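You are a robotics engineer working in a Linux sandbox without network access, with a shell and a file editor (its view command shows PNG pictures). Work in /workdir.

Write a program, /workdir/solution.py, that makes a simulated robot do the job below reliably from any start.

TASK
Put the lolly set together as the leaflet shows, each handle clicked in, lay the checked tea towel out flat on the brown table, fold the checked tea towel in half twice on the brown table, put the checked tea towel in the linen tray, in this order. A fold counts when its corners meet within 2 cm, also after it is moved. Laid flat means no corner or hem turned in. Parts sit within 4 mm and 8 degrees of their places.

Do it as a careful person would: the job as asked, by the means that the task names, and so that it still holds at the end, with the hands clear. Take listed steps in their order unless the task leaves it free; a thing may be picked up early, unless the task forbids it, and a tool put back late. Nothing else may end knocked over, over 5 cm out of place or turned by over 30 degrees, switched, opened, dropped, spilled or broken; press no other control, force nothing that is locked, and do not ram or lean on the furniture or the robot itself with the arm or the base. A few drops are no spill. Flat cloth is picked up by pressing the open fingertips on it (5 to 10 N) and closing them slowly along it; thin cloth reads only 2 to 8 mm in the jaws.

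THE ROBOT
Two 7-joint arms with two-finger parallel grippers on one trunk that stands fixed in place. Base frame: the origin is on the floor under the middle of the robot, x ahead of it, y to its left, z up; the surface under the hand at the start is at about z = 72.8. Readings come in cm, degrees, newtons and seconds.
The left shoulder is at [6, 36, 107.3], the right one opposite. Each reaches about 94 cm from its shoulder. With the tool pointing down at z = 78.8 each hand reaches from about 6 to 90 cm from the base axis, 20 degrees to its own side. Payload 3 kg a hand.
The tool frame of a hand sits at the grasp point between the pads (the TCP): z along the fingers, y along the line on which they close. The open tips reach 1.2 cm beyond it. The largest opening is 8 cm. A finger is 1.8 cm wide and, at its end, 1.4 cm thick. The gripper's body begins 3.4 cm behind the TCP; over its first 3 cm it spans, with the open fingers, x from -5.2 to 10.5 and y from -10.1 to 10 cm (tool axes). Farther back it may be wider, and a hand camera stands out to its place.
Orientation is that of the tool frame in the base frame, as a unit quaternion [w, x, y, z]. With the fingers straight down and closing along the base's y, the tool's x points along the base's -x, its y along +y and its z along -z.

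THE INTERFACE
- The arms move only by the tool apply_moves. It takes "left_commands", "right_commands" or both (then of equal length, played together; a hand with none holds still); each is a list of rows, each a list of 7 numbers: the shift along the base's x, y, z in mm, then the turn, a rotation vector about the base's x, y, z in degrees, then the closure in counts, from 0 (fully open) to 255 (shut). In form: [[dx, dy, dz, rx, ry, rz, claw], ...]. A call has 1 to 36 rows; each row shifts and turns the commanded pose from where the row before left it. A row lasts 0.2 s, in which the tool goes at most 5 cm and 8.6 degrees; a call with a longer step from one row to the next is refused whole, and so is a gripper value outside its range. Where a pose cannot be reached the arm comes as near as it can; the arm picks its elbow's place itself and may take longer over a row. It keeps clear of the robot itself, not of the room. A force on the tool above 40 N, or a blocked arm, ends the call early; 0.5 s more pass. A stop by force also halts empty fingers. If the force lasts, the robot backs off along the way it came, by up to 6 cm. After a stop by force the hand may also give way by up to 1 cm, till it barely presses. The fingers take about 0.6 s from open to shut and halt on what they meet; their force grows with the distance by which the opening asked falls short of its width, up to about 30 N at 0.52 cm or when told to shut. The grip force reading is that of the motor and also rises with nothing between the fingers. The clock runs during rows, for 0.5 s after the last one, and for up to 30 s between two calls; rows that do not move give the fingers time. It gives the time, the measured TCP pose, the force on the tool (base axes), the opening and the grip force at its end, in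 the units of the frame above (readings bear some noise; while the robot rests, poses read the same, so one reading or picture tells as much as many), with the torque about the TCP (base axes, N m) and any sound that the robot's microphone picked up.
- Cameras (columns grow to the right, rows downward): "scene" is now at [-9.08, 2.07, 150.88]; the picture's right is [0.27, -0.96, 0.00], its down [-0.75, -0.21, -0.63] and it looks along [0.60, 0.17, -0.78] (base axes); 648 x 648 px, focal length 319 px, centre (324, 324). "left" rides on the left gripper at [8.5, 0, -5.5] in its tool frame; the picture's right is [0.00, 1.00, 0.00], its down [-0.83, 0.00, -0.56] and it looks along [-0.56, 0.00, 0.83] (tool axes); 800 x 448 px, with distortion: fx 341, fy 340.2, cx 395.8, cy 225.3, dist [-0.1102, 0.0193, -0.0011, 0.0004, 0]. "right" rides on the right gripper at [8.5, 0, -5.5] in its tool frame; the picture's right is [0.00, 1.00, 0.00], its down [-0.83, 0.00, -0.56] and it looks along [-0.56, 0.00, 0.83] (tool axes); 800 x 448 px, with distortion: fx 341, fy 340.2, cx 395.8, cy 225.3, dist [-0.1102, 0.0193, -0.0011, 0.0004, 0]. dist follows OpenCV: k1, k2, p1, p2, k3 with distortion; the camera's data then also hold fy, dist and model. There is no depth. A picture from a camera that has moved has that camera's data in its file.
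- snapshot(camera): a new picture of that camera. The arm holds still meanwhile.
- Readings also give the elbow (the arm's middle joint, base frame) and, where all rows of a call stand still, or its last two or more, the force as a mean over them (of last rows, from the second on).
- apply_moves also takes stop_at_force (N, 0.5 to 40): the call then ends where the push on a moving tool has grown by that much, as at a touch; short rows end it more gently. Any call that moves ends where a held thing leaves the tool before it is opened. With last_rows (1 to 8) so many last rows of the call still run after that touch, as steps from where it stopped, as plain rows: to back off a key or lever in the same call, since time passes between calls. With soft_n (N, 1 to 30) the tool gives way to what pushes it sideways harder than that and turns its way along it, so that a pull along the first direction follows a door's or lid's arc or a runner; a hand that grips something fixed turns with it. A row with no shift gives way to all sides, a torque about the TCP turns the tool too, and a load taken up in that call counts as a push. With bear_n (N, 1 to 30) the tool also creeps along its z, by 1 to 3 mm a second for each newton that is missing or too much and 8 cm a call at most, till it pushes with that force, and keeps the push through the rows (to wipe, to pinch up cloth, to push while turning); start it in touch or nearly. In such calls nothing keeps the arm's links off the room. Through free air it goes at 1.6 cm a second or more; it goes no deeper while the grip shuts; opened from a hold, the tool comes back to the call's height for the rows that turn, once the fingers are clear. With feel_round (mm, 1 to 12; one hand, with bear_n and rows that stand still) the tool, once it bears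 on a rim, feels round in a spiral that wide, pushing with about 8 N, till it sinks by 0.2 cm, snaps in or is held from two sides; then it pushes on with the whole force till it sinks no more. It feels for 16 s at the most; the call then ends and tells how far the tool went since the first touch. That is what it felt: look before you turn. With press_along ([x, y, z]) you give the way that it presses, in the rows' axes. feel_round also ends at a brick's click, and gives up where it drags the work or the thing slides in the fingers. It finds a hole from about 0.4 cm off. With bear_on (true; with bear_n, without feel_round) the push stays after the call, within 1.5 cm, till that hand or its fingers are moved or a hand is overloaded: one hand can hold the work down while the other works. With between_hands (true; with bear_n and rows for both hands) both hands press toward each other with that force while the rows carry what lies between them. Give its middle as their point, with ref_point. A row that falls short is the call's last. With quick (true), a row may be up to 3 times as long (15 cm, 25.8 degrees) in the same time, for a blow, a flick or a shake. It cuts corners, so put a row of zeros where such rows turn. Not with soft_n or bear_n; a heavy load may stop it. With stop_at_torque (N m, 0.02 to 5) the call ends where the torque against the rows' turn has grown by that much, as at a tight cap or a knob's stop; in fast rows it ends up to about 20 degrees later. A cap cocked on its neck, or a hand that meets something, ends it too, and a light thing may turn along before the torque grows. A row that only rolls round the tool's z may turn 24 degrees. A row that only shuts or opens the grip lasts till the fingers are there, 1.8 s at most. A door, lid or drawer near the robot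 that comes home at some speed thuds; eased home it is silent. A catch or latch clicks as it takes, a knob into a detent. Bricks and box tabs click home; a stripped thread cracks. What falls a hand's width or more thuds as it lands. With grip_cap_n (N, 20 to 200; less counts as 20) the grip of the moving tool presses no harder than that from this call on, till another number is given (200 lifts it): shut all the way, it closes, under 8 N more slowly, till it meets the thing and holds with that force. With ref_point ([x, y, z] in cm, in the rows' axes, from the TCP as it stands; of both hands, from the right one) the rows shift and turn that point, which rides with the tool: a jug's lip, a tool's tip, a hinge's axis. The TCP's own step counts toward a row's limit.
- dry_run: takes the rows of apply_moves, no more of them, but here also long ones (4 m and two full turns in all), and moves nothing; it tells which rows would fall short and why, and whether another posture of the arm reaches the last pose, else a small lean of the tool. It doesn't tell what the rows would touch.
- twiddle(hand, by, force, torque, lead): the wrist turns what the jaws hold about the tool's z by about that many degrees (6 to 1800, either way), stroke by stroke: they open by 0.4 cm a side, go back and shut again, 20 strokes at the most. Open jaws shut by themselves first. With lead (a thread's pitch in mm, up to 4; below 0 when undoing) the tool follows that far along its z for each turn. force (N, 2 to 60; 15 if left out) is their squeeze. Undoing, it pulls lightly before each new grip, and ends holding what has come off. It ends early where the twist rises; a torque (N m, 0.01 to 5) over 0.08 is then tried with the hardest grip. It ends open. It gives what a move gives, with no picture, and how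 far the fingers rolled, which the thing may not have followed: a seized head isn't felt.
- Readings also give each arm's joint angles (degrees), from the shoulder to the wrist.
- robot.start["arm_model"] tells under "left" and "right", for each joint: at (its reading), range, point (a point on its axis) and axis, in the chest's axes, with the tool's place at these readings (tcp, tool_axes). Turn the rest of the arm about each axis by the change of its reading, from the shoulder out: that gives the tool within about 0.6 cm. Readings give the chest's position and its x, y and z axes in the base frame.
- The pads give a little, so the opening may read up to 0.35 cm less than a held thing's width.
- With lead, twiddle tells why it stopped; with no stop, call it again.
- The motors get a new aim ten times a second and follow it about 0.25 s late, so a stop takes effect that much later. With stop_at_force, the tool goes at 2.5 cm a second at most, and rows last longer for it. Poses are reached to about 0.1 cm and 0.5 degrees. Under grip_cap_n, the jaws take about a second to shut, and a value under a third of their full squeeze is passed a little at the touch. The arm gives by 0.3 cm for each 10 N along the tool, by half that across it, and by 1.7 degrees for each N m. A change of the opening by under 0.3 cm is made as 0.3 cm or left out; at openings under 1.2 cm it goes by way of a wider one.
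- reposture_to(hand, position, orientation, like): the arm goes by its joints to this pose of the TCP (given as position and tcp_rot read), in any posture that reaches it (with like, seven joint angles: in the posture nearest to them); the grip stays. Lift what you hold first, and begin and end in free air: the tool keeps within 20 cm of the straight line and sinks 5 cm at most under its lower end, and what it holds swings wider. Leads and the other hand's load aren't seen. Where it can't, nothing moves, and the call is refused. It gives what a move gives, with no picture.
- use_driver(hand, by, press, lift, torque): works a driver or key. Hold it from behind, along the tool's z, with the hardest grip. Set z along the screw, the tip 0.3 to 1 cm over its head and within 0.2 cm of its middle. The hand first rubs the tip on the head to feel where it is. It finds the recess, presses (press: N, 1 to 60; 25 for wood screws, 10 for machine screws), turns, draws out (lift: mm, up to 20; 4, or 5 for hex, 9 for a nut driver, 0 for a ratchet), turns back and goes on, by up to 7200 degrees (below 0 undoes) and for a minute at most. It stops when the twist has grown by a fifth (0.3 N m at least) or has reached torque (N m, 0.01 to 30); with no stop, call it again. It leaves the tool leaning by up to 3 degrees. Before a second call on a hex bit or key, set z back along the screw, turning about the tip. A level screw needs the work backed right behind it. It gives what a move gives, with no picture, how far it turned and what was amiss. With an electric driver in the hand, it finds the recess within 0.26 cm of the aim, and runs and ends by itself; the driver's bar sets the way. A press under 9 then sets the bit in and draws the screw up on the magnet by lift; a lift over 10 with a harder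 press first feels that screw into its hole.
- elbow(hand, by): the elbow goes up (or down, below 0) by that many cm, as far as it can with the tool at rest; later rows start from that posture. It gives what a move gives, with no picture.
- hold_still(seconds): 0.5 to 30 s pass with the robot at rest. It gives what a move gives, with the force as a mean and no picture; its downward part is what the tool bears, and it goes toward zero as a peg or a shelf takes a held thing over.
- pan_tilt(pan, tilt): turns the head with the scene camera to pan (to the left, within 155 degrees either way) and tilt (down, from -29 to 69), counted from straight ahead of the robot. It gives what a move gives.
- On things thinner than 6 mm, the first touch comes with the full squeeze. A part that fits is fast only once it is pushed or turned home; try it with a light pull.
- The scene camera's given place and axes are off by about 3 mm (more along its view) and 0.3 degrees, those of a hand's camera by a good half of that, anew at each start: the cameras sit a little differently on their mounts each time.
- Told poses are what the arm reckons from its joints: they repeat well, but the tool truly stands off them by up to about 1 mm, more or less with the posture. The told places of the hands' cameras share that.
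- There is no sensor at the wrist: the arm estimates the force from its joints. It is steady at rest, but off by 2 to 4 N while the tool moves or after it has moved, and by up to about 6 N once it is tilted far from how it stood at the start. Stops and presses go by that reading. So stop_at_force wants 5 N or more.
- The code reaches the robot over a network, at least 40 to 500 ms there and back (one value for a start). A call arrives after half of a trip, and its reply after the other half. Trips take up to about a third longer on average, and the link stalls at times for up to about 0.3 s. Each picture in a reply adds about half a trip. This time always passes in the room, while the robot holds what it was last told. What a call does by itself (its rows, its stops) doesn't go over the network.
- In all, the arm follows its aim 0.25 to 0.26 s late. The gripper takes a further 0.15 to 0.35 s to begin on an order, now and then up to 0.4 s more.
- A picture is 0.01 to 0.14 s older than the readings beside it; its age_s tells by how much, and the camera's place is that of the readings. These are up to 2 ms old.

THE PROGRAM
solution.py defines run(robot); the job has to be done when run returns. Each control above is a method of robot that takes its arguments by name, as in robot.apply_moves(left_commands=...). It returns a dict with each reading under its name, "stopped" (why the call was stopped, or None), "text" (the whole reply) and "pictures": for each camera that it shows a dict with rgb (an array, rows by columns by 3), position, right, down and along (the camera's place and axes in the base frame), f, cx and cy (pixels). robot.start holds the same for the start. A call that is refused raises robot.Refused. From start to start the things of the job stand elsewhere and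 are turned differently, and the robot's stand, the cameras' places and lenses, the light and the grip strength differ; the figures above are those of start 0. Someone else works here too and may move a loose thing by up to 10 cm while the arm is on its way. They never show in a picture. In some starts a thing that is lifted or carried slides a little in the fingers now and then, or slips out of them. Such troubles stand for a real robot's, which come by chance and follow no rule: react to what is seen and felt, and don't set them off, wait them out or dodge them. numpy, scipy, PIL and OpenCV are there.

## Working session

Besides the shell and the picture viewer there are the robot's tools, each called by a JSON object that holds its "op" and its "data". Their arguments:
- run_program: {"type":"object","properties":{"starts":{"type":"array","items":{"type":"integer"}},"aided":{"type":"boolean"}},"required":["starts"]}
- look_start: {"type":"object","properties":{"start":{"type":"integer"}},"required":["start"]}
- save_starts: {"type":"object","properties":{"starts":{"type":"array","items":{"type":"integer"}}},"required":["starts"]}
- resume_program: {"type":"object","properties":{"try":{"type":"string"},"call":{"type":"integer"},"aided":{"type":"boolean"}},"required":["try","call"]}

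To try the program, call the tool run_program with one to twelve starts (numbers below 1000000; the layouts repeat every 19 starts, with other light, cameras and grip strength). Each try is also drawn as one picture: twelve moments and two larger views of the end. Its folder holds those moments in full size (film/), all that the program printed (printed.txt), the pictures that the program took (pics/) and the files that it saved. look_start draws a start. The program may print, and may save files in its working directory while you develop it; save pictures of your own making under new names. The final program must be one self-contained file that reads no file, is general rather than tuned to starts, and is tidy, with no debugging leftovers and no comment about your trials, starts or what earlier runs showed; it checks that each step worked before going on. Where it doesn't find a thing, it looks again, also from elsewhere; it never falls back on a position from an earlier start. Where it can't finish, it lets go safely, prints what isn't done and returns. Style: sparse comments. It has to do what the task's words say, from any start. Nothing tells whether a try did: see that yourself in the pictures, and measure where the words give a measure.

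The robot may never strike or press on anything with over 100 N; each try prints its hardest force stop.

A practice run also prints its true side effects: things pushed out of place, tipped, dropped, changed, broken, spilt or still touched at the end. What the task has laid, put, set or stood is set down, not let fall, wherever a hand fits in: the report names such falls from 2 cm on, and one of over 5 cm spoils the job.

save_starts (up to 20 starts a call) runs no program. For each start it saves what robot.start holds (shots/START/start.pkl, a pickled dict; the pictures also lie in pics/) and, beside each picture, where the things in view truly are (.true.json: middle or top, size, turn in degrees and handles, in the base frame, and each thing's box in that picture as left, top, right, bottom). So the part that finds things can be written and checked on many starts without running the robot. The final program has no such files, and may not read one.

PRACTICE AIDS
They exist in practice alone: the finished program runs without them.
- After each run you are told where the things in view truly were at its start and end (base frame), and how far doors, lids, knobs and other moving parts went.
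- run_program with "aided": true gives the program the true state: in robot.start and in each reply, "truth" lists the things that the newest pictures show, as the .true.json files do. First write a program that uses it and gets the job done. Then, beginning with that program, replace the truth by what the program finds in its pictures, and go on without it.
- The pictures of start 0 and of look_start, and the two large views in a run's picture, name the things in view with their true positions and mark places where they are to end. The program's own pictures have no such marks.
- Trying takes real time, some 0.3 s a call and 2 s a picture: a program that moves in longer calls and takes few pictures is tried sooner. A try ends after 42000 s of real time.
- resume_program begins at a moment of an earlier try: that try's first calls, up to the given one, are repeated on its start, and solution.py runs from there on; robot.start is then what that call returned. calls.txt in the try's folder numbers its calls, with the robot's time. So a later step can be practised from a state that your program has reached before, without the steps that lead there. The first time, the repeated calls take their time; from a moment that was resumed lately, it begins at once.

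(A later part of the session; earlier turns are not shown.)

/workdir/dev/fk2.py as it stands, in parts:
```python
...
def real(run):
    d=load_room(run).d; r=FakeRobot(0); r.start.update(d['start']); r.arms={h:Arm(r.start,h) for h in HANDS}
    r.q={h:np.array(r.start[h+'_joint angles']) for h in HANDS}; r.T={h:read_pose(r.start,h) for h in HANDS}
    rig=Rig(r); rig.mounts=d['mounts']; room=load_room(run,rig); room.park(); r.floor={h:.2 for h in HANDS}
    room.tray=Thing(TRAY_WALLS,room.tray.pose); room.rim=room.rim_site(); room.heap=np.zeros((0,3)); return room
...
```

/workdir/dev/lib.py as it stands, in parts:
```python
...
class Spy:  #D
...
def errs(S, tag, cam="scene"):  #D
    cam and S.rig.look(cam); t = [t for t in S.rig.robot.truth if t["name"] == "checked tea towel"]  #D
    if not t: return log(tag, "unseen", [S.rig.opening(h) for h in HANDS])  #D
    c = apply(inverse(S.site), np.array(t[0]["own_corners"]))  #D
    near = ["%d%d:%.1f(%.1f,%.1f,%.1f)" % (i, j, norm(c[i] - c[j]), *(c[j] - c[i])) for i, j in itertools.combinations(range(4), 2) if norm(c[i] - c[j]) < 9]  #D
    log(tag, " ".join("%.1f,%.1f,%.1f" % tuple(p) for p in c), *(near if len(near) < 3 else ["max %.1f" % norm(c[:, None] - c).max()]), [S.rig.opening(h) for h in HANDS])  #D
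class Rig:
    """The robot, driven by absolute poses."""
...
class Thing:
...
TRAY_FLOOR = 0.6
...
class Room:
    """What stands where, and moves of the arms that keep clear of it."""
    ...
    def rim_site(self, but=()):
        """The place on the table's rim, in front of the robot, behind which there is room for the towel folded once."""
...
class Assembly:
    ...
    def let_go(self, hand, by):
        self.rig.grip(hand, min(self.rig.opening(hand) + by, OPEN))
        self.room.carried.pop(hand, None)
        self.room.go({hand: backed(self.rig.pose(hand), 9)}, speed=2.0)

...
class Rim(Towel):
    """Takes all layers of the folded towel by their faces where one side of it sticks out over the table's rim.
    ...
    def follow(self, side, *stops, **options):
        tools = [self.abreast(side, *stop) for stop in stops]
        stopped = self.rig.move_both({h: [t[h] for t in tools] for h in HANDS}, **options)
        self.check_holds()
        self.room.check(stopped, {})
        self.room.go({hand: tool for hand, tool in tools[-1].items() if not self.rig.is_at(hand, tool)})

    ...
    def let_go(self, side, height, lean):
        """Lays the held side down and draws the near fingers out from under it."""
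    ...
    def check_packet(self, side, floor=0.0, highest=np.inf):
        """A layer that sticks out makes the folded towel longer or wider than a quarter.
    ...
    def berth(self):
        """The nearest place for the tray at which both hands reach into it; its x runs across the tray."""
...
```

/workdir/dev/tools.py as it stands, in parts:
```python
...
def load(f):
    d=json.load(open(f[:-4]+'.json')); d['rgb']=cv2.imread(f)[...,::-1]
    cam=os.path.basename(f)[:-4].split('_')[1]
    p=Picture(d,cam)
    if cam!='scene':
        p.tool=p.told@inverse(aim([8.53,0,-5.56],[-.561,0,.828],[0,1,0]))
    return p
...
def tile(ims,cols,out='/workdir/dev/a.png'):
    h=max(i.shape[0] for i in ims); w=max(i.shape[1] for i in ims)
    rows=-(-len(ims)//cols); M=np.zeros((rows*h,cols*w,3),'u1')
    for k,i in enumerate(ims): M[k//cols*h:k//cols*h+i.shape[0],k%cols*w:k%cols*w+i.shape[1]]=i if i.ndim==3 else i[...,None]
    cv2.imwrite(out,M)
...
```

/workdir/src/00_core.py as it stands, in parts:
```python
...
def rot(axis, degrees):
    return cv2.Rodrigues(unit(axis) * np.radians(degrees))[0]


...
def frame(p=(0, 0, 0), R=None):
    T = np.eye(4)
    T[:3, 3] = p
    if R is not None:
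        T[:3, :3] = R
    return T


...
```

View /workdir/dev/a.png

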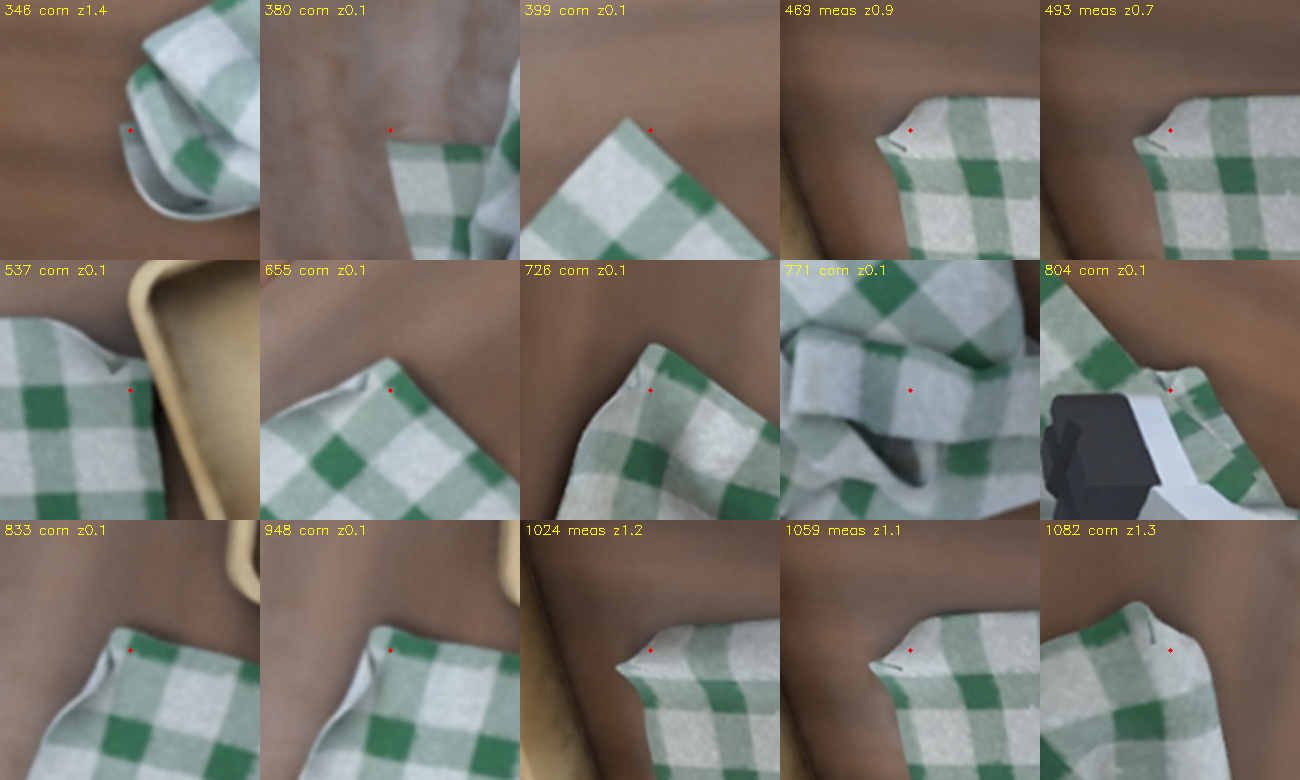

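```bash
cd /workdir && ls -t dev/*.py dev/*.sh old 2>/dev/null | head -70 | tr '\n' ' '; grep -n "def load_room" -A14 dev/*.py | head -24; cat dev/build.sh; grep -ln "pickle.load" runs/*/solution.py | tail -3; sed -n 694,713p runs/119_start96/calls.txt | tr '\n' ';'; grep -E "\] (tray|felt|berth)" runs/119_start96/log.txt | cut -c1-150; ls runs/119_start96/*.pkl
```

```text
dev/v16.py dev/t42.py dev/v15.py dev/t41.py dev/lib.py dev/e.py dev/t40.py dev/m27.py dev/t39.py dev/t38.py dev/t37.py dev/t36.py dev/t35.py dev/t34.py dev/t33.py dev/t32.py dev/t31.py dev/t30.py dev/t29.py dev/t28.py dev/t27.py dev/v14.py dev/t26.py dev/v13.py dev/sm.py dev/m28.py dev/v12.py dev/t25.py dev/lib_old.py dev/fake.py dev/t24.py dev/t23.py dev/x_post.py dev/v11.py dev/v10.py dev/v9.py dev/v4.py dev/t22.py dev/t21.py dev/m26.py dev/t20.py dev/m32.py dev/t19.py dev/t18.py dev/t16.py dev/t17.py dev/t15.py dev/t14.py dev/t13.py dev/m15.py dev/fk2.py dev/t12.py dev/t11.py dev/t10.py dev/y7.py dev/ctx.py dev/t9.py dev/w9.py dev/t8.py dev/t7.py dev/t6.py dev/t5.py dev/t4.py dev/t3.py dev/t2.py dev/t1.py dev/m31.py dev/y6.py dev/m30.py dev/lr.sh dev/tools.py:55:def load_room(r,rig=None,which=-1):
dev/tools.py-56-    f=sorted(glob.glob(rundir(r)+'/room*.pkl'),key=lambda f:int(f.split('room')[-1][:-4]))[which]
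dev/tools.py-57-    d=pickle.load(open(f,'rb')); room=Room(rig); t=lambda x:None if x is None else Thing(SH[x[0]],x[1])
dev/tools.py-58-    for k in ("table","tray","leaflet","stand","block"): setattr(room,k,t(d[k]))
dev/tools.py-59-    room.loose=[t(x) for x in d['loose']]; room.seated={k:t(x) for k,x in d['seated'].items()}; room.heap=d['heap']; room.d=d
dev/tools.py-60-    return room
dev/tools.py-61-def run_pic(r,f,room,opening=1.5):
dev/tools.py-62-    if isinstance(f,int): f=glob.glob(rundir(r)+f'/pics/{f:03d}_*.png')[0]
dev/tools.py-63-    p=load(f); p.file=os.path.basename(f)
dev/tools.py-64-    if p.camera!='scene':
dev/tools.py-65-        p.tool=p.told@inverse(room.d['mounts'][p.camera]); p.pose=p.told@room.d['errors'][p.camera]; p.opening=opening
dev/tools.py-66-    return p
dev/tools.py-67-def survey_pics(r,room):
dev/tools.py-68-    fs=sorted(glob.glob(rundir(r)+'/pics/*.png')); k=max(i for i,f in enumerate(fs) if 'scene' in f)
dev/tools.py-69-    return run_pic(r,fs[k],room),[run_pic(r,f,room) for f in fs[k+1:]]
#!/bin/bash
# usage: build.sh [extra dev files]
cd /workdir && cat src/*.py "$@" > solution.py && python3 -c "import ast;ast.parse(open('solution.py').read())" && cat src/*.py > dev/lib.py && wc -l solution.py
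694 1644.8 s snapshot;695 1648.4 s apply_moves;696 1652.0 s apply_moves;697 1652.4 s snapshot;698 1652.8 s snapshot;699 1658.0 s apply_moves;700 1659.3 s apply_moves;701 1662.3 s apply_moves;702 1665.3 s apply_moves;703 1668.1 s hold_still;704 1671.8 s apply_moves;705 1672.1 s snapshot;706 1676.1 s apply_moves;707 1678.3 s apply_moves;708 1678.6 s snapshot;709 1681.2 s apply_moves;710 1686.2 s apply_moves;711 1686.5 s snapshot;712 1687.1 s snapshot;713 1692.5 s apply_moves;[395 848.7s 975r] tray [73.92 55.54 73.55] 9.28 0.65 [([73.0, 55.3, 74.1], -81.0), (None, -81.0)]
[400 856.5s 980r] tray [72.81 55.36 73.55] 9.32 0.98 [([73.0, 55.3, 74.1], -81.0), (None, -81.0)]
[412 886.3s 996r] felt -0.53 0.12 [41.64  2.18 73.55]
[674 1591.9s 2723r] tray [72.79 55.39 73.55] 9.41 0.98 [([73.0, 55.3, 74.1], -81.0), (None, -81.0)]
[674 1591.9s 2726r] berth 1.08 [30. 22.] 0
[684 1622.1s 2756r] tray [74.28 19.75 73.54] 81.41 0.93 [([74.4, 19.7, 74.1], -9.0), (None, -9.0)]
[724 1722.2s 2994r] tray [72.43 55.33 73.5 ] 9.72 1.0 [([72.7, 55.3, 74.1], -80.0), (None, -80.0)]
runs/119_start96/notes.pkl
runs/119_start96/room102.pkl
runs/119_start96/room26.pkl
runs/119_start96/room376.pkl
runs/119_start96/room391.pkl
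runs/119_start96/room393.pkl
runs/119_start96/room58.pkl
```

```bash
cd /workdir && cat > dev/x_tray.py <<'E'

def restore(robot, path):
    d = pickle.load(open(path, 'rb'))
    robot.start = {**d['start'], **robot.start}; robot.start['arm_model'] = d['start']['arm_model']
    rig = Rig(robot); rig.mounts, rig.mount_errors = d['mounts'], d['errors']
    SH = {s.name: s for s in globals().values() if isinstance(s, Shape)}
    room = Room(rig); t = lambda x: None if x is None else Thing(SH[x[0]], x[1])
    for k in ("table", "tray", "leaflet", "stand", "block"): setattr(room, k, t(d[k]))
    room.seated = {k: t(x) for k, x in d['seated'].items()}; rig.table = room.table
    room.rim = room.rim_site()
    return room

def run(robot):
    robot = Spy(robot)
    room = restore(robot, '/workdir/runs/119_start96/room393.pkl'); rig = room.rig
    rig.asked.update(left=0.0, right=0.0); room.pinched.update(left=0, right=0)
    R = Rim(room); side = frame((74.28, 19.75, 73.54), rot(Z, 81.41 - 90)) @ R.IN_TRAY; R.site = side
    for stops, opt in VARIANT:
        R.follow(side, *stops, **opt); errs(R, f"at {stops[-1]}", "left")
    R.let_go(side, *LAST)
    with contextlib.suppress(Failure): R.check_packet(side, TRAY_FLOOR)
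    print(open("log.txt").read())
E
cat > dev/x_v.py <<'E'
VARIANT = [([(19, 21, 35), (19.5, 17.5, 35)], dict(speed=0.8, smooth=2, settle=4)), ([(14.5, 14.5, 35), (9.5, 9.5, 30)], dict(speed=1.2, smooth=3)), ([(6.0, 4.2, 22)], dict(speed=1.0, smooth=2))]
LAST = 1.9, 22
E
dev/build.sh dev/x_tray.py dev/x_v.py; sed -n '/^class Arm/,/def forward/p' src/00_core.py
```

```text
3030 solution.py
class Arm:
    """Kinematics of one arm, for choosing poses and postures that it reaches with ease."""

    def __init__(self, start, hand):
        model = start["arm_model"][hand]
        chest = frame(start["chest position"], np.array(start["chest axes"]).T)
        self.zero = np.array(model["at"], float)
        self.low, self.high = np.array(model["range"], float).T
        self.points = apply(chest, model["point"])
        self.axes = unit(np.array(model["axis"]) @ chest[:3, :3].T)
        self.tool = read_pose(start, hand)
        self.shoulder = self.points[0]
        self.rest = self.zero * [0, 0, 0, 1, 0, 1, 0]
        self.skews = np.array([np.cross(np.eye(3), a) for a in self.axes])

    def forward(self, joints):
```

{"op": "resume_program", "data": {"try": "119_start96", "call": 703, "aided": true}}

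```text
start 96: the program ran to its end; ended at 1693 s after 14 calls; force stops 1, the hardest at 40 N; side effects: none; picture: runs/120_start96/film.png
truly, at the start (base frame, cm): 
truly, at the end (base frame, cm): lolly stand middle [57.1, -34.4, 75.6], turned -88.0 degrees; filling funnel middle [60.8, -34.2, 77.8], turned -154.0 degrees; lolly mould middle [55.6, -40.0, 77.9], turned -88.0 degrees; lolly mould middle [55.2, -28.9, 77.9], turned -88.0 degrees; lolly mould middle [55.4, -34.4, 77.9], turned -88.0 degrees; lolly handle middle [55.6, -40.0, 80.8], turned 92.0 degrees; lolly handle middle [55.4, -34.4, 80.8], turned 92.0 degrees; lolly handle middle [55.2, -28.9, 80.8], turned 92.0 degrees; checked tea towel middle [74.9, 19.6, 74.5], its own corners [[68.7, 33.1, 74.8], [68.9, 33.4, 74.2], [67.5, 32.0, 74.4], [68.4, 32.9, 74.5]], 26% lying open; brown table top [78.8, 8.9, 73.5], turned -99.0 degrees; tray top [74.3, 19.8, 74.1], turned -8.0 degrees; linen tray middle [74.3, 19.8, 75.3], turned -8.0 degrees; drying block middle [69.5, -28.6, 75.0], turned -99.0 degrees; lolly set leaflet middle [96.1, -24.7, 86.8], turned -98.0 degrees
[4 1674.0s 2848r] at (19.5, 17.5, 35) 17.8,11.5,20.2 18.5,12.2,18.8 17.9,10.5,19.8 18.0,11.4,19.7 max 2.1 [0.41, 0.41]
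[6 1678.1s 2868r] at (9.5, 9.5, 30) 8.0,11.5,12.3 8.6,12.2,10.9 8.0,10.5,11.9 8.2,11.5,11.8 max 2.0 [0.41, 0.41]
[8 1681.2s 2887r] at (6.0, 4.2, 22) 5.0,11.4,7.2 5.3,12.1,5.7 4.9,10.5,6.8 5.0,11.3,6.7 max 2.0 [0.41, 0.41]
[10 1683.9s 2903r] down 2.7,11.4,5.3 3.0,12.2,3.9 2.7,10.5,4.9 2.8,11.4,4.8 max 2.0 [0.46, 0.41]
[12 1691.9s 2929r] let go 2.7,11.4,5.3 3.0,12.2,3.9 2.7,10.5,4.9 2.8,11.4,4.8 max 2.0 [4.03, 4.0]
[14 1691.9s 2931r] PACKET [19.08 18.22] 26.4 0.8 | 0.8,12.4,1.3 0.9,12.7,0.7 -0.2,11.1,0.9 0.5,12.1,1.0 max 2.0 [4.03, 4.0]
```

```bash
cd /workdir/dev && cat > v17.py <<'E'
from v14 import *
ims=[]
for r in sys.argv[1:]:
    for f in sorted(glob.glob(f'/workdir/runs/{r}_start*/pics/*.png')):
        if '/000' not in f: ims.append(cv2.resize(cv2.imread(f)[:,100:697],(400,300),interpolation=cv2.INTER_AREA))
tile(ims,3)
E
python3 v17.py 120
```

```text
(no output)
```

View /workdir/dev/a.png

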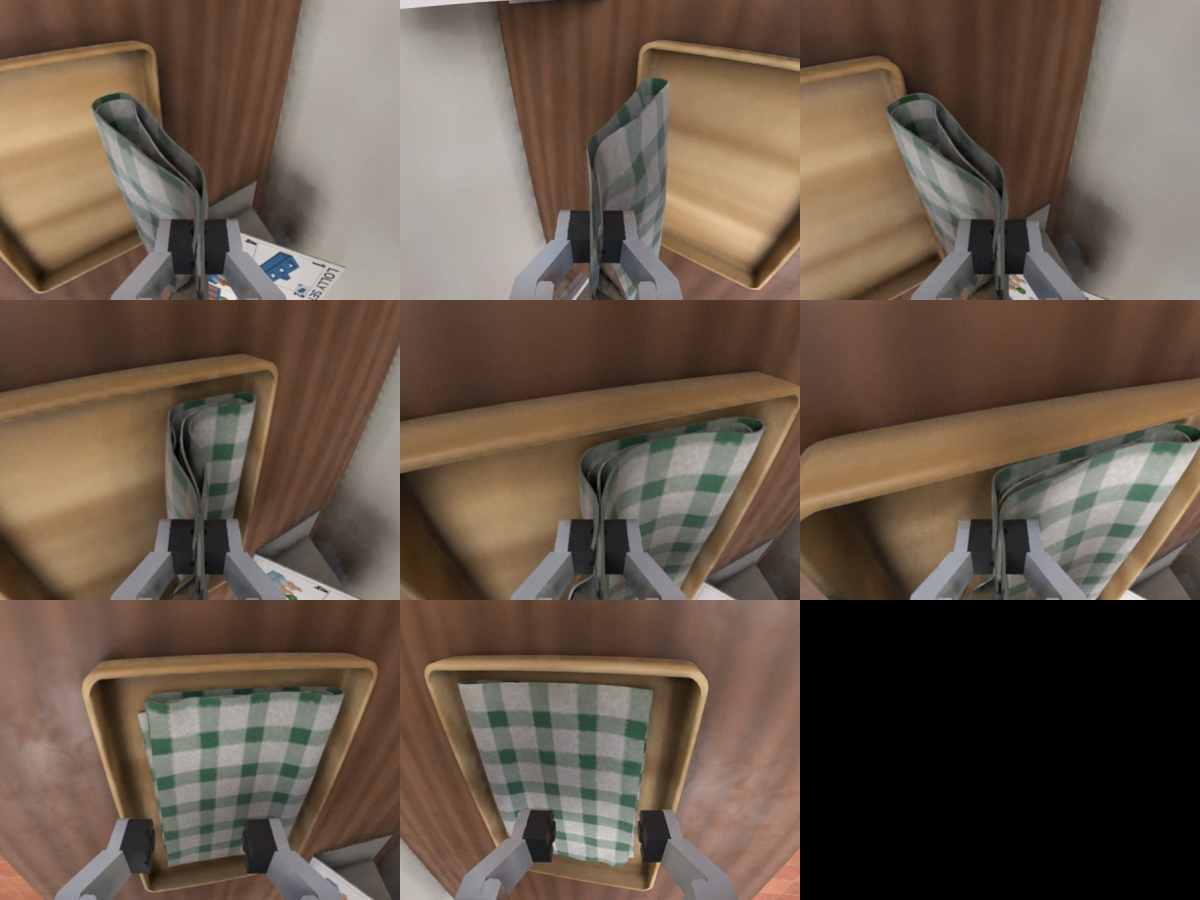

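```bash
cd /workdir && cat > dev/x_v.py <<'E'
VARIANT = [([(21.5, 22, 40)], dict(speed=1.5, smooth=3, settle=6)), ([(21.5, 16.0, 40)], dict(speed=0.8, smooth=2)), ([(14.5, 13.0, 35), (9.5, 9.0, 30), (6.0, 4.2, 22)], dict(speed=1.2, smooth=3))]
LAST = 1.9, 22
E
dev/build.sh dev/x_tray.py dev/x_v.py
```

```text
3030 solution.py
```

{"op": "resume_program", "data": {"try": "119_start96", "call": 703, "aided": true}}

```text
start 96: the program crashed; ended at 1679 s after 9 calls; force stops 0; side effects: du towel is still touched; picture: runs/121_start96/film.png
truly, at the start (base frame, cm): 
truly, at the end (base frame, cm): checked tea towel middle [87.9, 17.2, 84.3], its own corners [[87.1, 29.5, 92.1], [88.0, 30.1, 90.8], [87.1, 28.5, 91.7], [87.4, 29.3, 91.7]], 9% lying open; brown table top [78.8, 8.9, 73.5], turned -99.0 degrees; tray top [74.4, 19.7, 74.1], turned -9.0 degrees; linen tray middle [74.4, 19.7, 75.3], turned -9.0 degrees; lolly set leaflet middle [96.1, -24.7, 86.8], turned -98.0 degrees; drying block middle [69.5, -28.6, 75.0], turned -99.0 degrees
Traceback (most recent call last):
  File "solution.py", line 3025, in run
    R.follow(side, *stops, **opt); errs(R, f"at {stops[-1]}", "left")
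    ~~~~~~~~^^^^^^^^^^^^^^^^^^^^^
  File "solution.py", line 2707, in follow
    self.room.go({hand: tool for hand, tool in tools[-1].items() if not self.rig.is_at(hand, tool)})
    ~~~~~~~~~~~~^^^^^^^^^^^^^^^^^^^^^^^^^^^^^^^^^^^^^^^^^^^^^^^^^^^^^^^^^^^^^^^^^^^^^^^^^^^^^^^^^^^^
  File "solution.py", line 1200, in go
    self.check(stopped, goals)
    ~~~~~~~~~~^^^^^^^^^^^^^^^^
  File "solution.py", line 1207, in check
    raise Failure("a hand did not get to its goal")
<run_path>.Failure: a hand did not get to its goal
```

```bash
cd /workdir/dev && python3 v17.py 121
```

```text
(no output)
```

View /workdir/dev/a.png

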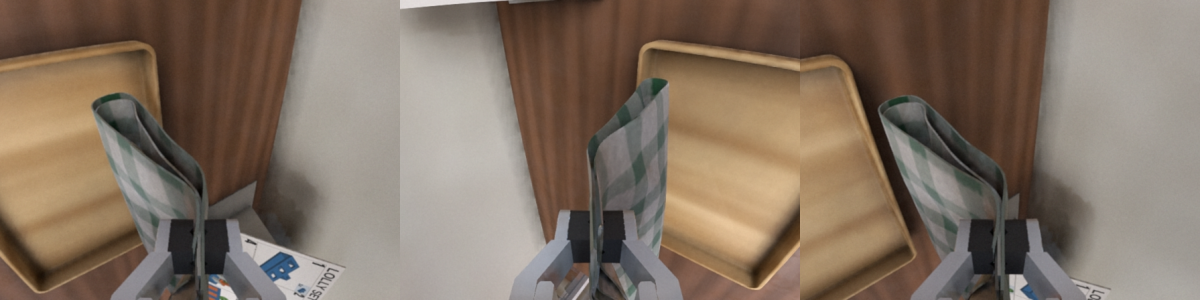

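```bash
cd /workdir && cat > dev/x_v.py <<'E'
VARIANT = [([(19.5, 21, 48)], dict(speed=1.5, smooth=3, settle=6)), ([(19.5, 15.5, 48)], dict(speed=0.8, smooth=2)), ([(14.0, 12.5, 38), (9.5, 9.0, 30), (6.0, 4.2, 22)], dict(speed=1.2, smooth=3))]
LAST = 1.9, 22
E
dev/build.sh dev/x_tray.py dev/x_v.py
```

```text
3030 solution.py
```

{"op": "resume_program", "data": {"try": "119_start96", "call": 703, "aided": true}}

```text
start 96: the program ran to its end; ended at 1693 s after 14 calls; force stops 0; side effects: none; picture: runs/122_start96/film.png
truly, at the start (base frame, cm): 
truly, at the end (base frame, cm): lolly stand middle [57.1, -34.4, 75.6], turned -88.0 degrees; filling funnel middle [60.8, -34.2, 77.8], turned -154.0 degrees; lolly mould middle [55.6, -40.0, 77.9], turned -88.0 degrees; lolly mould middle [55.2, -28.9, 77.9], turned -88.0 degrees; lolly mould middle [55.4, -34.4, 77.9], turned -88.0 degrees; lolly handle middle [55.6, -40.0, 80.8], turned 92.0 degrees; lolly handle middle [55.4, -34.4, 80.8], turned 92.0 degrees; lolly handle middle [55.2, -28.9, 80.8], turned 92.0 degrees; checked tea towel middle [74.9, 19.6, 74.6], its own corners [[68.6, 33.1, 74.8], [69.2, 33.3, 74.2], [67.8, 32.0, 74.4], [68.4, 32.9, 74.5]], 26% lying open; brown table top [78.8, 8.9, 73.5], turned -99.0 degrees; tray top [74.3, 19.7, 74.1], turned -9.0 degrees; linen tray middle [74.3, 19.7, 75.3], turned -9.0 degrees; drying block middle [69.5, -28.6, 75.0], turned -99.0 degrees; lolly set leaflet middle [96.1, -24.7, 86.8], turned -98.0 degrees
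[4 1672.8s 33r] at (19.5, 21, 48) 17.2,11.4,23.2 18.2,12.2,22.1 17.4,10.5,22.8 17.5,11.4,22.8 max 2.0 [0.41, 0.41]
[6 1675.9s 51r] at (19.5, 15.5, 48) 17.2,11.4,17.8 18.2,12.2,16.6 17.4,10.5,17.4 17.5,11.4,17.3 max 2.0 [0.41, 0.41]
[8 1681.0s 78r] at (6.0, 4.2, 22) 5.0,11.5,7.1 5.3,12.2,5.7 4.9,10.6,6.7 5.1,11.4,6.7 max 2.0 [0.41, 0.41]
[10 1683.8s 94r] down 2.5,11.4,5.4 3.0,12.1,3.9 2.5,10.4,5.0 2.7,11.3,4.9 max 2.1 [0.43, 0.41]
[12 1691.7s 116r] let go 2.5,11.4,5.4 3.0,12.1,3.9 2.5,10.4,5.0 2.7,11.3,4.9 max 2.1 [4.03, 4.03]
[14 1691.7s 117r] PACKET [18.86 18.42] 26.5 0.8 | 0.7,12.4,1.3 1.3,12.6,0.7 0.1,11.1,0.9 0.5,12.1,1.0 max 1.9 [4.03, 4.03]
```

```bash
cd /workdir/dev && python3 v17.py 122; cat > t43.py <<'E'
from fk2 import *
out=[]; lib.log=lambda *a:out.append('%.1f %s %d'%(a[1],a[2],a[3])) if a[0]=='berth' else 0
for r in sys.argv[1:]:
    room=real(r.replace('_','_start')); R=Rim(room); out.clear()
    for stops in (Rim.TRAY_STOPS,((19.5,21,48),(19.5,15.5,48),(14,12.5,38),(9.5,9,30),(6,4.2,22),(3.6,1.9,22))):
        R.TRAY_STOPS=stops
        try: R.berth()
        except Failure: out.append('NONE')
    print(r,int(r.split('_')[1])%19,*out,sep=' | ',flush=True)
E
export OMP_NUM_THREADS=1; python3 t43.py 119_80 119_81 119_92 119_93 119_94 119_95 119_96 119_97 119_98 > /tmp/o1 2>&1 & python3 t43.py 119_101 119_103 119_104 118_86 118_87 118_89 118_90 117_64 117_69 117_72 > /tmp/o2 2>&1; wait; cat /tmp/o1 /tmp/o2
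```

```text
119_80 | 4 | 1.0 [34. 34.] 0 | 0.9 [30. 34.] 0
119_81 | 5 | 1.0 [18. 36.] 10 | 1.1 [24. 32.] 0
119_92 | 16 | 1.1 [30. 18.] 0 | 1.2 [30. 18.] 0
119_93 | 17 | 1.1 [32. 20.] 10 | 1.2 [36. 12.] 20
119_94 | 18 | 0.9 [28. 32.] 0 | 0.9 [28. 34.] 0
119_95 | 0 | 1.4 [28. 22.] 30 | 1.4 [30. 16.] 30
119_96 | 1 | 1.1 [30. 22.] 0 | 1.1 [30. 22.] 0
119_97 | 2 | 0.8 [18. 34.] 30 | 0.9 [26. 24.] 30
119_98 | 3 | 1.1 [34. 18.] 0 | 1.1 [30. 14.] 20
119_101 | 6 | 1.1 [38. 14.] 10 | 1.2 [36.  2.] 0
119_103 | 8 | 1.0 [20. 32.] 40 | 1.0 [20. 30.] 40
119_104 | 9 | 1.0 [30. 30.] 0 | 1.1 [26. 24.] 30
118_86 | 10 | 1.3 [36.  2.] 20 | 1.6 [36.  2.] 20
118_87 | 11 | 0.9 [28. 20.] 30 | 0.9 [28. 20.] 20
118_89 | 13 | 1.1 [30. 22.] 0 | 1.2 [30. 14.] 20
118_90 | 14 | 0.9 [26. 34.] 0 | 0.9 [24. 34.] 0
117_64 | 7 | 1.0 [24. 32.] 0 | 0.9 [24. 34.] 0
117_69 | 12 | 0.8 [18. 38.] 10 | 0.8 [20. 34.] 0
117_72 | 15 | 0.9 [30. 30.] 0 | 0.9 [32. 34.] 0
```

View /workdir/dev/a.png

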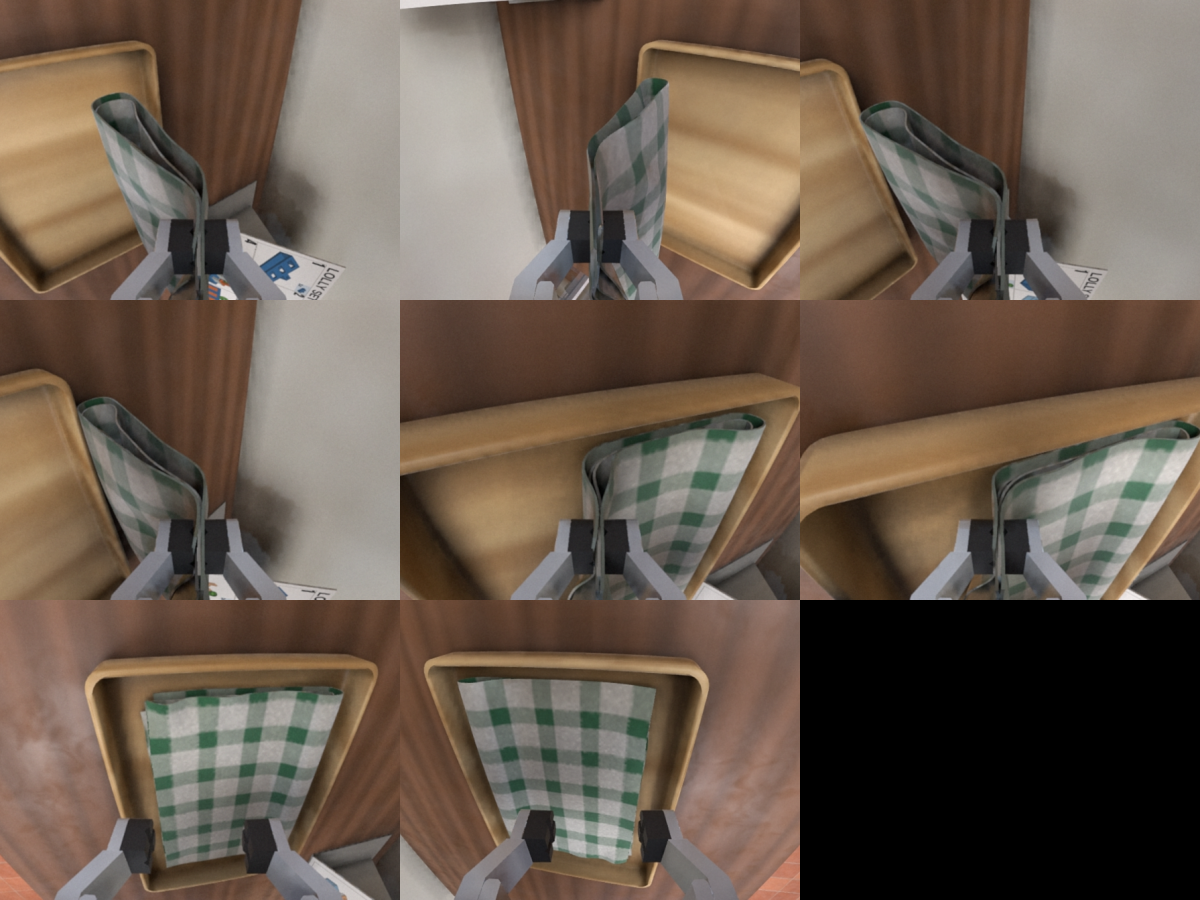

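```bash
cd /workdir/dev && sed -i 's/x0+4/x0+2.5/g' t38.py && python3 t38.py 114 115 118 119 | sed 's/start//' | sort -k8 -n | awk 'NR<=9 || $8>1.9' | cut -c1-75
```

```text
114_47 tray h 0.8 max 3.5 spike 0.0 ptp [2.1 2.7 0.8]  [17.26 17.59] 26.3 
119_104 tabl h 1.0 max 1.3 spike 0.0 ptp [0.5 1.2 0.8]  [18.72 17.92] 26.4 
119_104 tabl h 1.2 max 1.3 spike 0.2 ptp [0.5 1.2 0.7]  [18.78 17.96] 26.5 
119_81 tabl h 0.3 max 1.3 spike 0.2 ptp [1.  1.  0.3]  [17.92 18.6 ] 26.4 0
115_43 tabl h 0.8 max 2.2 spike 0.4 ptp [1.1 1.9 0.3]  [18.72 19.25] 27.0 
118_87 tray h 0.9 max 2.1 spike 0.4 ptp [1.2 1.7 0.8]  [17.08 17.99] 26.5 
118_89 tabl h 0.4 max 1.3 spike 0.4 ptp [0.7 1.1 0.3]  [18.74 18.64] 26.6 
119_103 tray h 0.9 max 1.2 spike 0.4 ptp [0.8 0.7 0.8]  [17.3  18.13] 26.4 
119_104 tray h 1.3 max 1.2 spike 0.4 ptp [0.4 1.2 0.8]  [18.21 17.61] 26.2 
118_90 tabl h 2.1 max 2.6 spike 2.0 ptp [1.8 0.9 1.9]  [18.28 18.27] 26.6 
119_94 tabl h 0.7 max 1.1 spike 2.0 ptp [0.7 0.8 0.6]  [18.23 18.01] 26.3 1
119_94 tray h 0.7 max 1.0 spike 2.0 ptp [0.5 0.8 0.6]  [17.81 17.61] 26.2 1
118_85 tabl h 1.6 max 2.0 spike 2.2 ptp [0.8 1.4 1.5]  [18.83 18.57] 26.2 
119_93 tabl h 1.5 max 1.7 spike 2.2 ptp [0.5 1.3 1.4]  [18.04 18.48] 26.3 1
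115_42 tabl h 1.7 max 1.7 spike 2.3 ptp [0.3 0.6 1.7]  [18.23 18.07] 26.3 
119_97 tray h 1.4 max 1.6 spike 2.3 ptp [0.4 0.9 1.3]  [17.81 18.23] 26.3 1
119_101 tabl h 1.9 max 1.9 spike 2.4 ptp [0.7 0.8 1.9]  [18.82 18.67] 26.5 
115_39 tabl h 2.2 max 2.1 spike 2.5 ptp [0.7 0.7 2.1]  [17.89 18.64] 26.1 
119_97 tabl h 1.6 max 1.7 spike 2.5 ptp [0.3 0.8 1.5]  [18.41 18.21] 26.1 2
114_26 tabl h 2.3 max 2.3 spike 2.6 ptp [1.3 2.  1.9]  [18.29 18.03] 26.3 
115_42 tray h 1.8 max 1.8 spike 2.6 ptp [0.3 0.6 1.8]  [16.99 16.22] 26.2 
114_26 tray h 2.2 max 2.0 spike 2.8 ptp [1.  1.2 1.7]  [16.56 15.94] 26.5 
118_90 tray h 3.5 max 3.1 spike 5.3 ptp [1.3 0.8 2.9]  [17.53 17.12] 26.7 
119_101 tray h 2.8 max 1.6 spike 5.4 ptp [0.7 1.5 0.9]  [16.85 17.65] 26.1 
```

```bash
cd /workdir && cat src/22_lolly.py | sed -n 1,235p
```

```text
# ---------------------------------------------------------------- the lolly set

class Assembly:
    """The right hand picks each part, the left holds it while the right takes it anew, the right sets it in."""

    def __init__(self, room):
        self.room, self.rig = room, room.rig
        self.misses, self.put_aside, self.pressed = [], [], set()

    def run(self):
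        troubled = False
        for _ in range(24):
            try:
                if troubled:
                    self.recover()
                troubled, pictures = False, self.survey()
                if self.straighten(pictures):
                    continue
                if len(self.room.seated) == len(SEATS) and not self.make_room():
                    return
                for index in range(len(SEATS)):
                    if index not in self.room.seated:
                        self.fill(index)
            except Failure as trouble:
                log("TROUBLE", trouble)  #D
                troubled = True
        raise Failure("the lolly set is not complete")

    def seat(self, index):
        return self.room.stand.pose @ SEATS[index][1]

    def survey(self):
        room = self.room
        pictures = room.look_at("right", self.misses[-1][:3, 3], 30, (60, -60)) if self.misses else []
        for across, distance, yaws in ((-31, 50, (45, 0, -45)), (-8, 46, (60, 15)), (-45, 42, (20, -25)), (-31, 40, (75, -70))):
            pictures += room.look_at("right", apply(room.table.pose, [24, across, 0]), distance, yaws)
            if not room.felt:
                room.feel_table(pictures)
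            self.take_stock(pictures)
            log("stock", list(room.seated), " ".join(f"{t.shape.name[0]}{np.round(t.middle[:2], 1)}{angle_between(t.pose[:3, 2], Z):.0f}{'L' * t.leaning}" for t in [room.stand, room.block] + room.loose if t), room.z)  #D
            dump(room, f"room{CALLS[0]}.pkl")  #D
            if room.stand and len(room.loose) + len(room.seated) == len(SEATS):
                break
        if room.stand is None:
            raise Failure("the lolly stand was not found")
        return pictures

    def take_stock(self, pictures):
        room = self.room
        if room.stand and fit(room.stand, [(p, hiders(p, room.things())) for p in pictures], (0.6, 0.6, 0, 0, 0, 3)) < 0.6:
            room.stand = None
        room.block, room.loose, room.seated = None, [], {}
        room.stand = room.stand or find(STAND, pictures, room.table, room.things())
        if room.stand is None:
            return
        room.stand.pose[2, 3] = room.z
        room.block = find(BLOCK, pictures, room.table, room.things())
        expected = [Thing(shape, self.seat(k)) for k, (shape, _) in enumerate(SEATS)]
        for index in reversed(range(len(SEATS))):
            if coverage(expected[index], pictures, room.things()) > 0.55:
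                room.seated[index] = expected[index]
        for index in reversed(range(len(SEATS))):
            part = None if index in room.seated else find(SEATS[index][0], pictures, room.table, room.things())
            if part:
                room.loose.append(part)

    def straighten(self, pictures):
        """Sets a part right that leans in its place or has not been pressed home; tells whether there was one."""
        room, rig = self.room, self.rig
        for index, part in room.seated.items():
            if part.shape is HANDLE or part.shape is MOULD and index + 3 not in room.seated:
                seen = Thing(part.shape, part.pose)
                fit(seen, [(p, hiders(p, room.things(part))) for p in pictures], (0, 0, 0, 5, 8, 0),
                    frame(at_height(part.middle, room.z + 4), part.pose[:3, :3]), (8, 5, 3))
                log("  lean", index, gap(seen.pose, part.pose)[1])  #D
                grasp = SETTINGS[part.shape][0]
                setting = self.setting_pose(index, grasp.pose, grasp.width + 1.6)
                loose = part.shape is HANDLE and index not in self.pressed
                if setting and (loose or gap(seen.pose, part.pose)[1] > 5.5):
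                    rig.asked["right"] = grasp.width + (3.6 if part.shape is HANDLE else 2.2)
                    room.travel({"right": shifted(setting[0], 6 * Z)}, {"right": setting[1]})
                    if rig.probe("right", shifted(setting[0], 0.3 * Z), 0.5, 8):
                        raise Failure(f"the fingers met something on the way to a {part.shape.name}")
                    rig.clicked = False
                    rig.grip("right", grasp.opening)
                    self.close_on("right", part, grasp)
                    if loose:
                        self.pressed.add(index)
                        with contextlib.suppress(Failure):
                            self.click(index, setting[0])
                    self.let_go("right", 1.0)
                    return True
        return False

    def make_room(self):
        """Slides the finished set aside if it stands where the towel is to lie; tells whether it did."""
        room, rig, stand = self.room, self.rig, self.room.stand
        load = [stand, *room.seated.values()]
        sheet, lane = Thing(SHEET, room.towel_site(load)), Thing(LANE, room.rim_site(load))
        rim = stand.skin[np.abs(STAND.skin[:, 2] - 1) < 0.45]
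        now = min(sheet.distance(rim).min(), lane.distance(rim).min() + 3)
        log("room", now)  #D
        if now > 9:
            return False
        others = [t for t in room.things() if t not in load]
        points, moves = skin_of(others), []
        for x, y, turn in itertools.product(range(-30, 21, 2), range(-40, 1, 2), (0, 12, -12, 24, -24)):
            pose = frame(stand.pose[:3, 3] + [x, y, 0], rot(Z, turn) @ stand.pose[:3, :3])
            there = apply(pose @ inverse(stand.pose), rim)
            free = min(sheet.distance(there).min(), lane.distance(there).min() + 3, 12)
            if free > now + 2 and room.rim_distance(there).min() > 2.5:
                cost = np.hypot(x, y) + abs(turn) / 5 - 4 * free
                moves += [(cost, blend(stand.pose, pose, 0.5), pose), (cost + 3, shifted(pose, [-0.2 * x, -0.8 * y, 0]), pose)]
        plans = sorted((plan for g in SHIFTS[STAND] for plan in self.pick_plans("right", stand, [g])), key=lambda plan: plan[0])
        for _, bend, pose in sorted(moves, key=lambda move: move[0]):
            steps = [blend(a, b, share) @ inverse(stand.pose) for a, b in ((stand.pose, bend), (bend, pose))
                     for share in np.linspace(0.2, 1, 5)]
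            if min(clearance(others, apply(step, rim)) for step in steps) < min(1.2, clearance(others, rim)):
                continue
            for plan in plans:
                tools = [step @ stand.pose @ plan[3].pose for step in steps]
                joints, slack = rig.arms["right"].solve(tools + [backed(tools[-1], 9)], plan[4])
                if slack.min() > 6 and all(min(clearance(hand_parts(t, OPEN), points), room.arm_room("right", q, points)) > 0.6
                                           for t, q in zip(tools, joints)):
                    self.take(*plan[1:])
                    hold = room.carried.pop("right")[1]
                    log("slide stand", stand.middle, pose[:3, 3], gap(pose, stand.pose))  #D
                    rig.move("right", [shifted(p @ hold, 0.1 * Z) for p in (stand.pose, bend, pose)], speed=0.8, turn=2.0)
                    stand.pose = rig.pose("right") @ inverse(hold)
                    self.reseat()
                    self.let_go("right", 1.4)
                    return True
        return False

    def fill(self, index):
        shape = SEATS[index][0]
        settings = [g for g in SETTINGS[shape] if self.setting_pose(index, g.pose, g.width)]
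        if not settings:
            raise Failure(f"the place of a {shape.name} is out of reach")
        relays = [Grasp(r.pose, r.width, r.cost + self.next_grasp(r, settings)[0]) for r in RELAYS[shape]]
        parts = [part for part in self.room.loose if part.shape is shape]
        plans = [plan for part in parts for plan in self.pick_plans("right", part, PICKS[shape], relays)]
        if min((plan[0] for plan in plans), default=np.inf) > 1.0 + 0.5 * (shape is not HANDLE) + 0.4 * len(self.put_aside):
            shifts = [plan for part in parts for hand in HANDS for plan in self.pick_plans(hand, part, SHIFTS[shape])]
            if not shifts:
                raise Failure(f"no {shape.name} is within reach")
            self.pick(*min(shifts, key=lambda plan: plan[0])[1:])
            raise Failure(f"a {shape.name} has to be put down where there is more room")
        log("fill", index, "cost", min(plans, key=lambda plan: plan[0])[0])  #D
        self.pick(*min(plans, key=lambda plan: plan[0])[1:])
        self.hand_over("right", relays)
        self.hand_over("left", settings)
        self.insert(index)
        self.put_aside.clear()

    @staticmethod
    def next_grasp(held, choices):
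        """The best grasp for the second hand beside the first, with its cost."""
        best = (np.inf, None)
        for grasp in sorted(choices, key=lambda g: g.cost):
            if grasp.cost >= best[0]:
                break
            cost = grasp.cost + tightness(hand_gap(held.pose, held.width, grasp.pose, grasp.width), 1.0)
            if cost < best[0]:
                best = cost, grasp
        return best

    def pick_plans(self, hand, part, choices, relays=None):
        room, arm = self.room, self.rig.arms[hand]
        picks = [g for g in choices if (part.pose @ g.pose)[2, 2] < (-0.6 if relays else -0.45)]
        tools = [self.pick_pose(part, g) for g in picks]
        if not picks:
            return []
        joints, slack = arm.solve(tools)
        slack = np.minimum(slack, arm.solve([backed(t, 10) for t in tools], joints)[1])
        points, plans = room.obstacles(part), []
        costs = [g.cost + max(20 - s, 0) / 30 + 0.4 * sum(np.less(gap(tool, miss), (1.5, 20)).all() for miss in self.misses)
                 for g, s, tool in zip(picks, slack, tools)]
        for k in np.argsort(costs):
            if slack[k] < 4 or any(plan[0] <= costs[k] for plan in plans):
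                continue
            parts = [p for back in (0, 3, 6, 10) for p in hand_parts(backed(tools[k], back), picks[k].opening)]
            free = min(clearance(parts, points), parts[2].lowest - room.z, room.arm_room(hand, joints[k], points))
            if gap(tools[k], part.pose @ picks[k].pose)[0] > 0.9 or free > 0 and clearance(parts, part.skin) < 0.15:
                continue
            cost = costs[k] + tightness(free, 1.2) + 0.5 * (clearance(parts, room.heap) < 0)
            if np.isfinite(cost) and relays:
                cost += self.next_grasp(picks[k], relays)[0]
            if np.isfinite(cost):
                plans.append((cost, hand, part, picks[k], joints[k]))
        return plans

    def pick_pose(self, part, grasp):
        tool = part.pose @ grasp.pose
        lowest = min(f.lowest for f in fingers(tool, grasp.opening))
        return shifted(tool, max(0.0, self.room.z + 0.15 - lowest) * Z)

    def take(self, hand, part, grasp, joints):
        room, rig = self.room, self.rig
        log("  pick", hand, part.middle, grasp.pose[:3, 3], grasp.pose[:3, 2], grasp.width)  #D
        rig.asked[hand] = grasp.opening
        self.misses.append(self.pick_pose(part, grasp))
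        room.travel({hand: backed(self.pick_pose(part, grasp), 10), OTHER[hand]: room.home(OTHER[hand])}, {hand: joints})
        planned = part.middle
        for back in (2.5, 0.0):
            picture = rig.look(hand)
            share = fit(part, [(picture, hiders(picture, room.things()))],
                        (0.4, 0.4, 0.2, 5, 5, 5) if part.leaning else (0.6, 0.6, 0.03, 0, 0, 6), reaches=(14, 8, 4, 3))
            log("  pick look", round(share, 2), part.middle - planned)  #D
            if share < (0.58 - 0.03 * min(len(self.misses), 5) if back else 0.3) or norm(planned - part.middle) > 0.9:
                raise Failure(f"a {part.shape.name} is not where it was")
            tool = backed(self.pick_pose(part, grasp), back)
            rig.probe(hand, tool, 0.5, 8)
            if not rig.is_at(hand, tool, 0.4):
                raise Failure(f"the fingers met something on the way to a {part.shape.name}")
        self.close_on(hand, part, grasp)
        self.misses.pop()

    def pick(self, hand, part, grasp, joints):
        room, rig = self.room, self.rig
        self.take(hand, part, grasp, joints)
        room.loose.remove(part)
        if clearance([room.stand], part.skin) < 0.5:
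            # The stand's sides are open, and a part may reach under its top.
            points = skin_of(room.solids(hand, rig.pose(hand)))
            away = max((2.5 * heading(a) for a in range(0, 360, 20)), key=lambda by: clearance(room.things(), points + by))
            room.go({hand: shifted(rig.pose(hand), away + 0.1 * Z)}, speed=0.6)
        room.go({hand: shifted(rig.pose(hand), 2 * Z)}, speed=1.0)

    def close_on(self, hand, part, grasp):
        width = self.rig.grip(hand, 0.0)
        log("  closed", hand, width, grasp.width, self.rig.force(hand))  #D
        if not max(grasp.width - 0.5, 0.05) < width < grasp.span + 0.4:
            self.rig.grip(hand, grasp.opening)
            raise Failure(f"the {hand} hand did not get hold of a {part.shape.name}")
```

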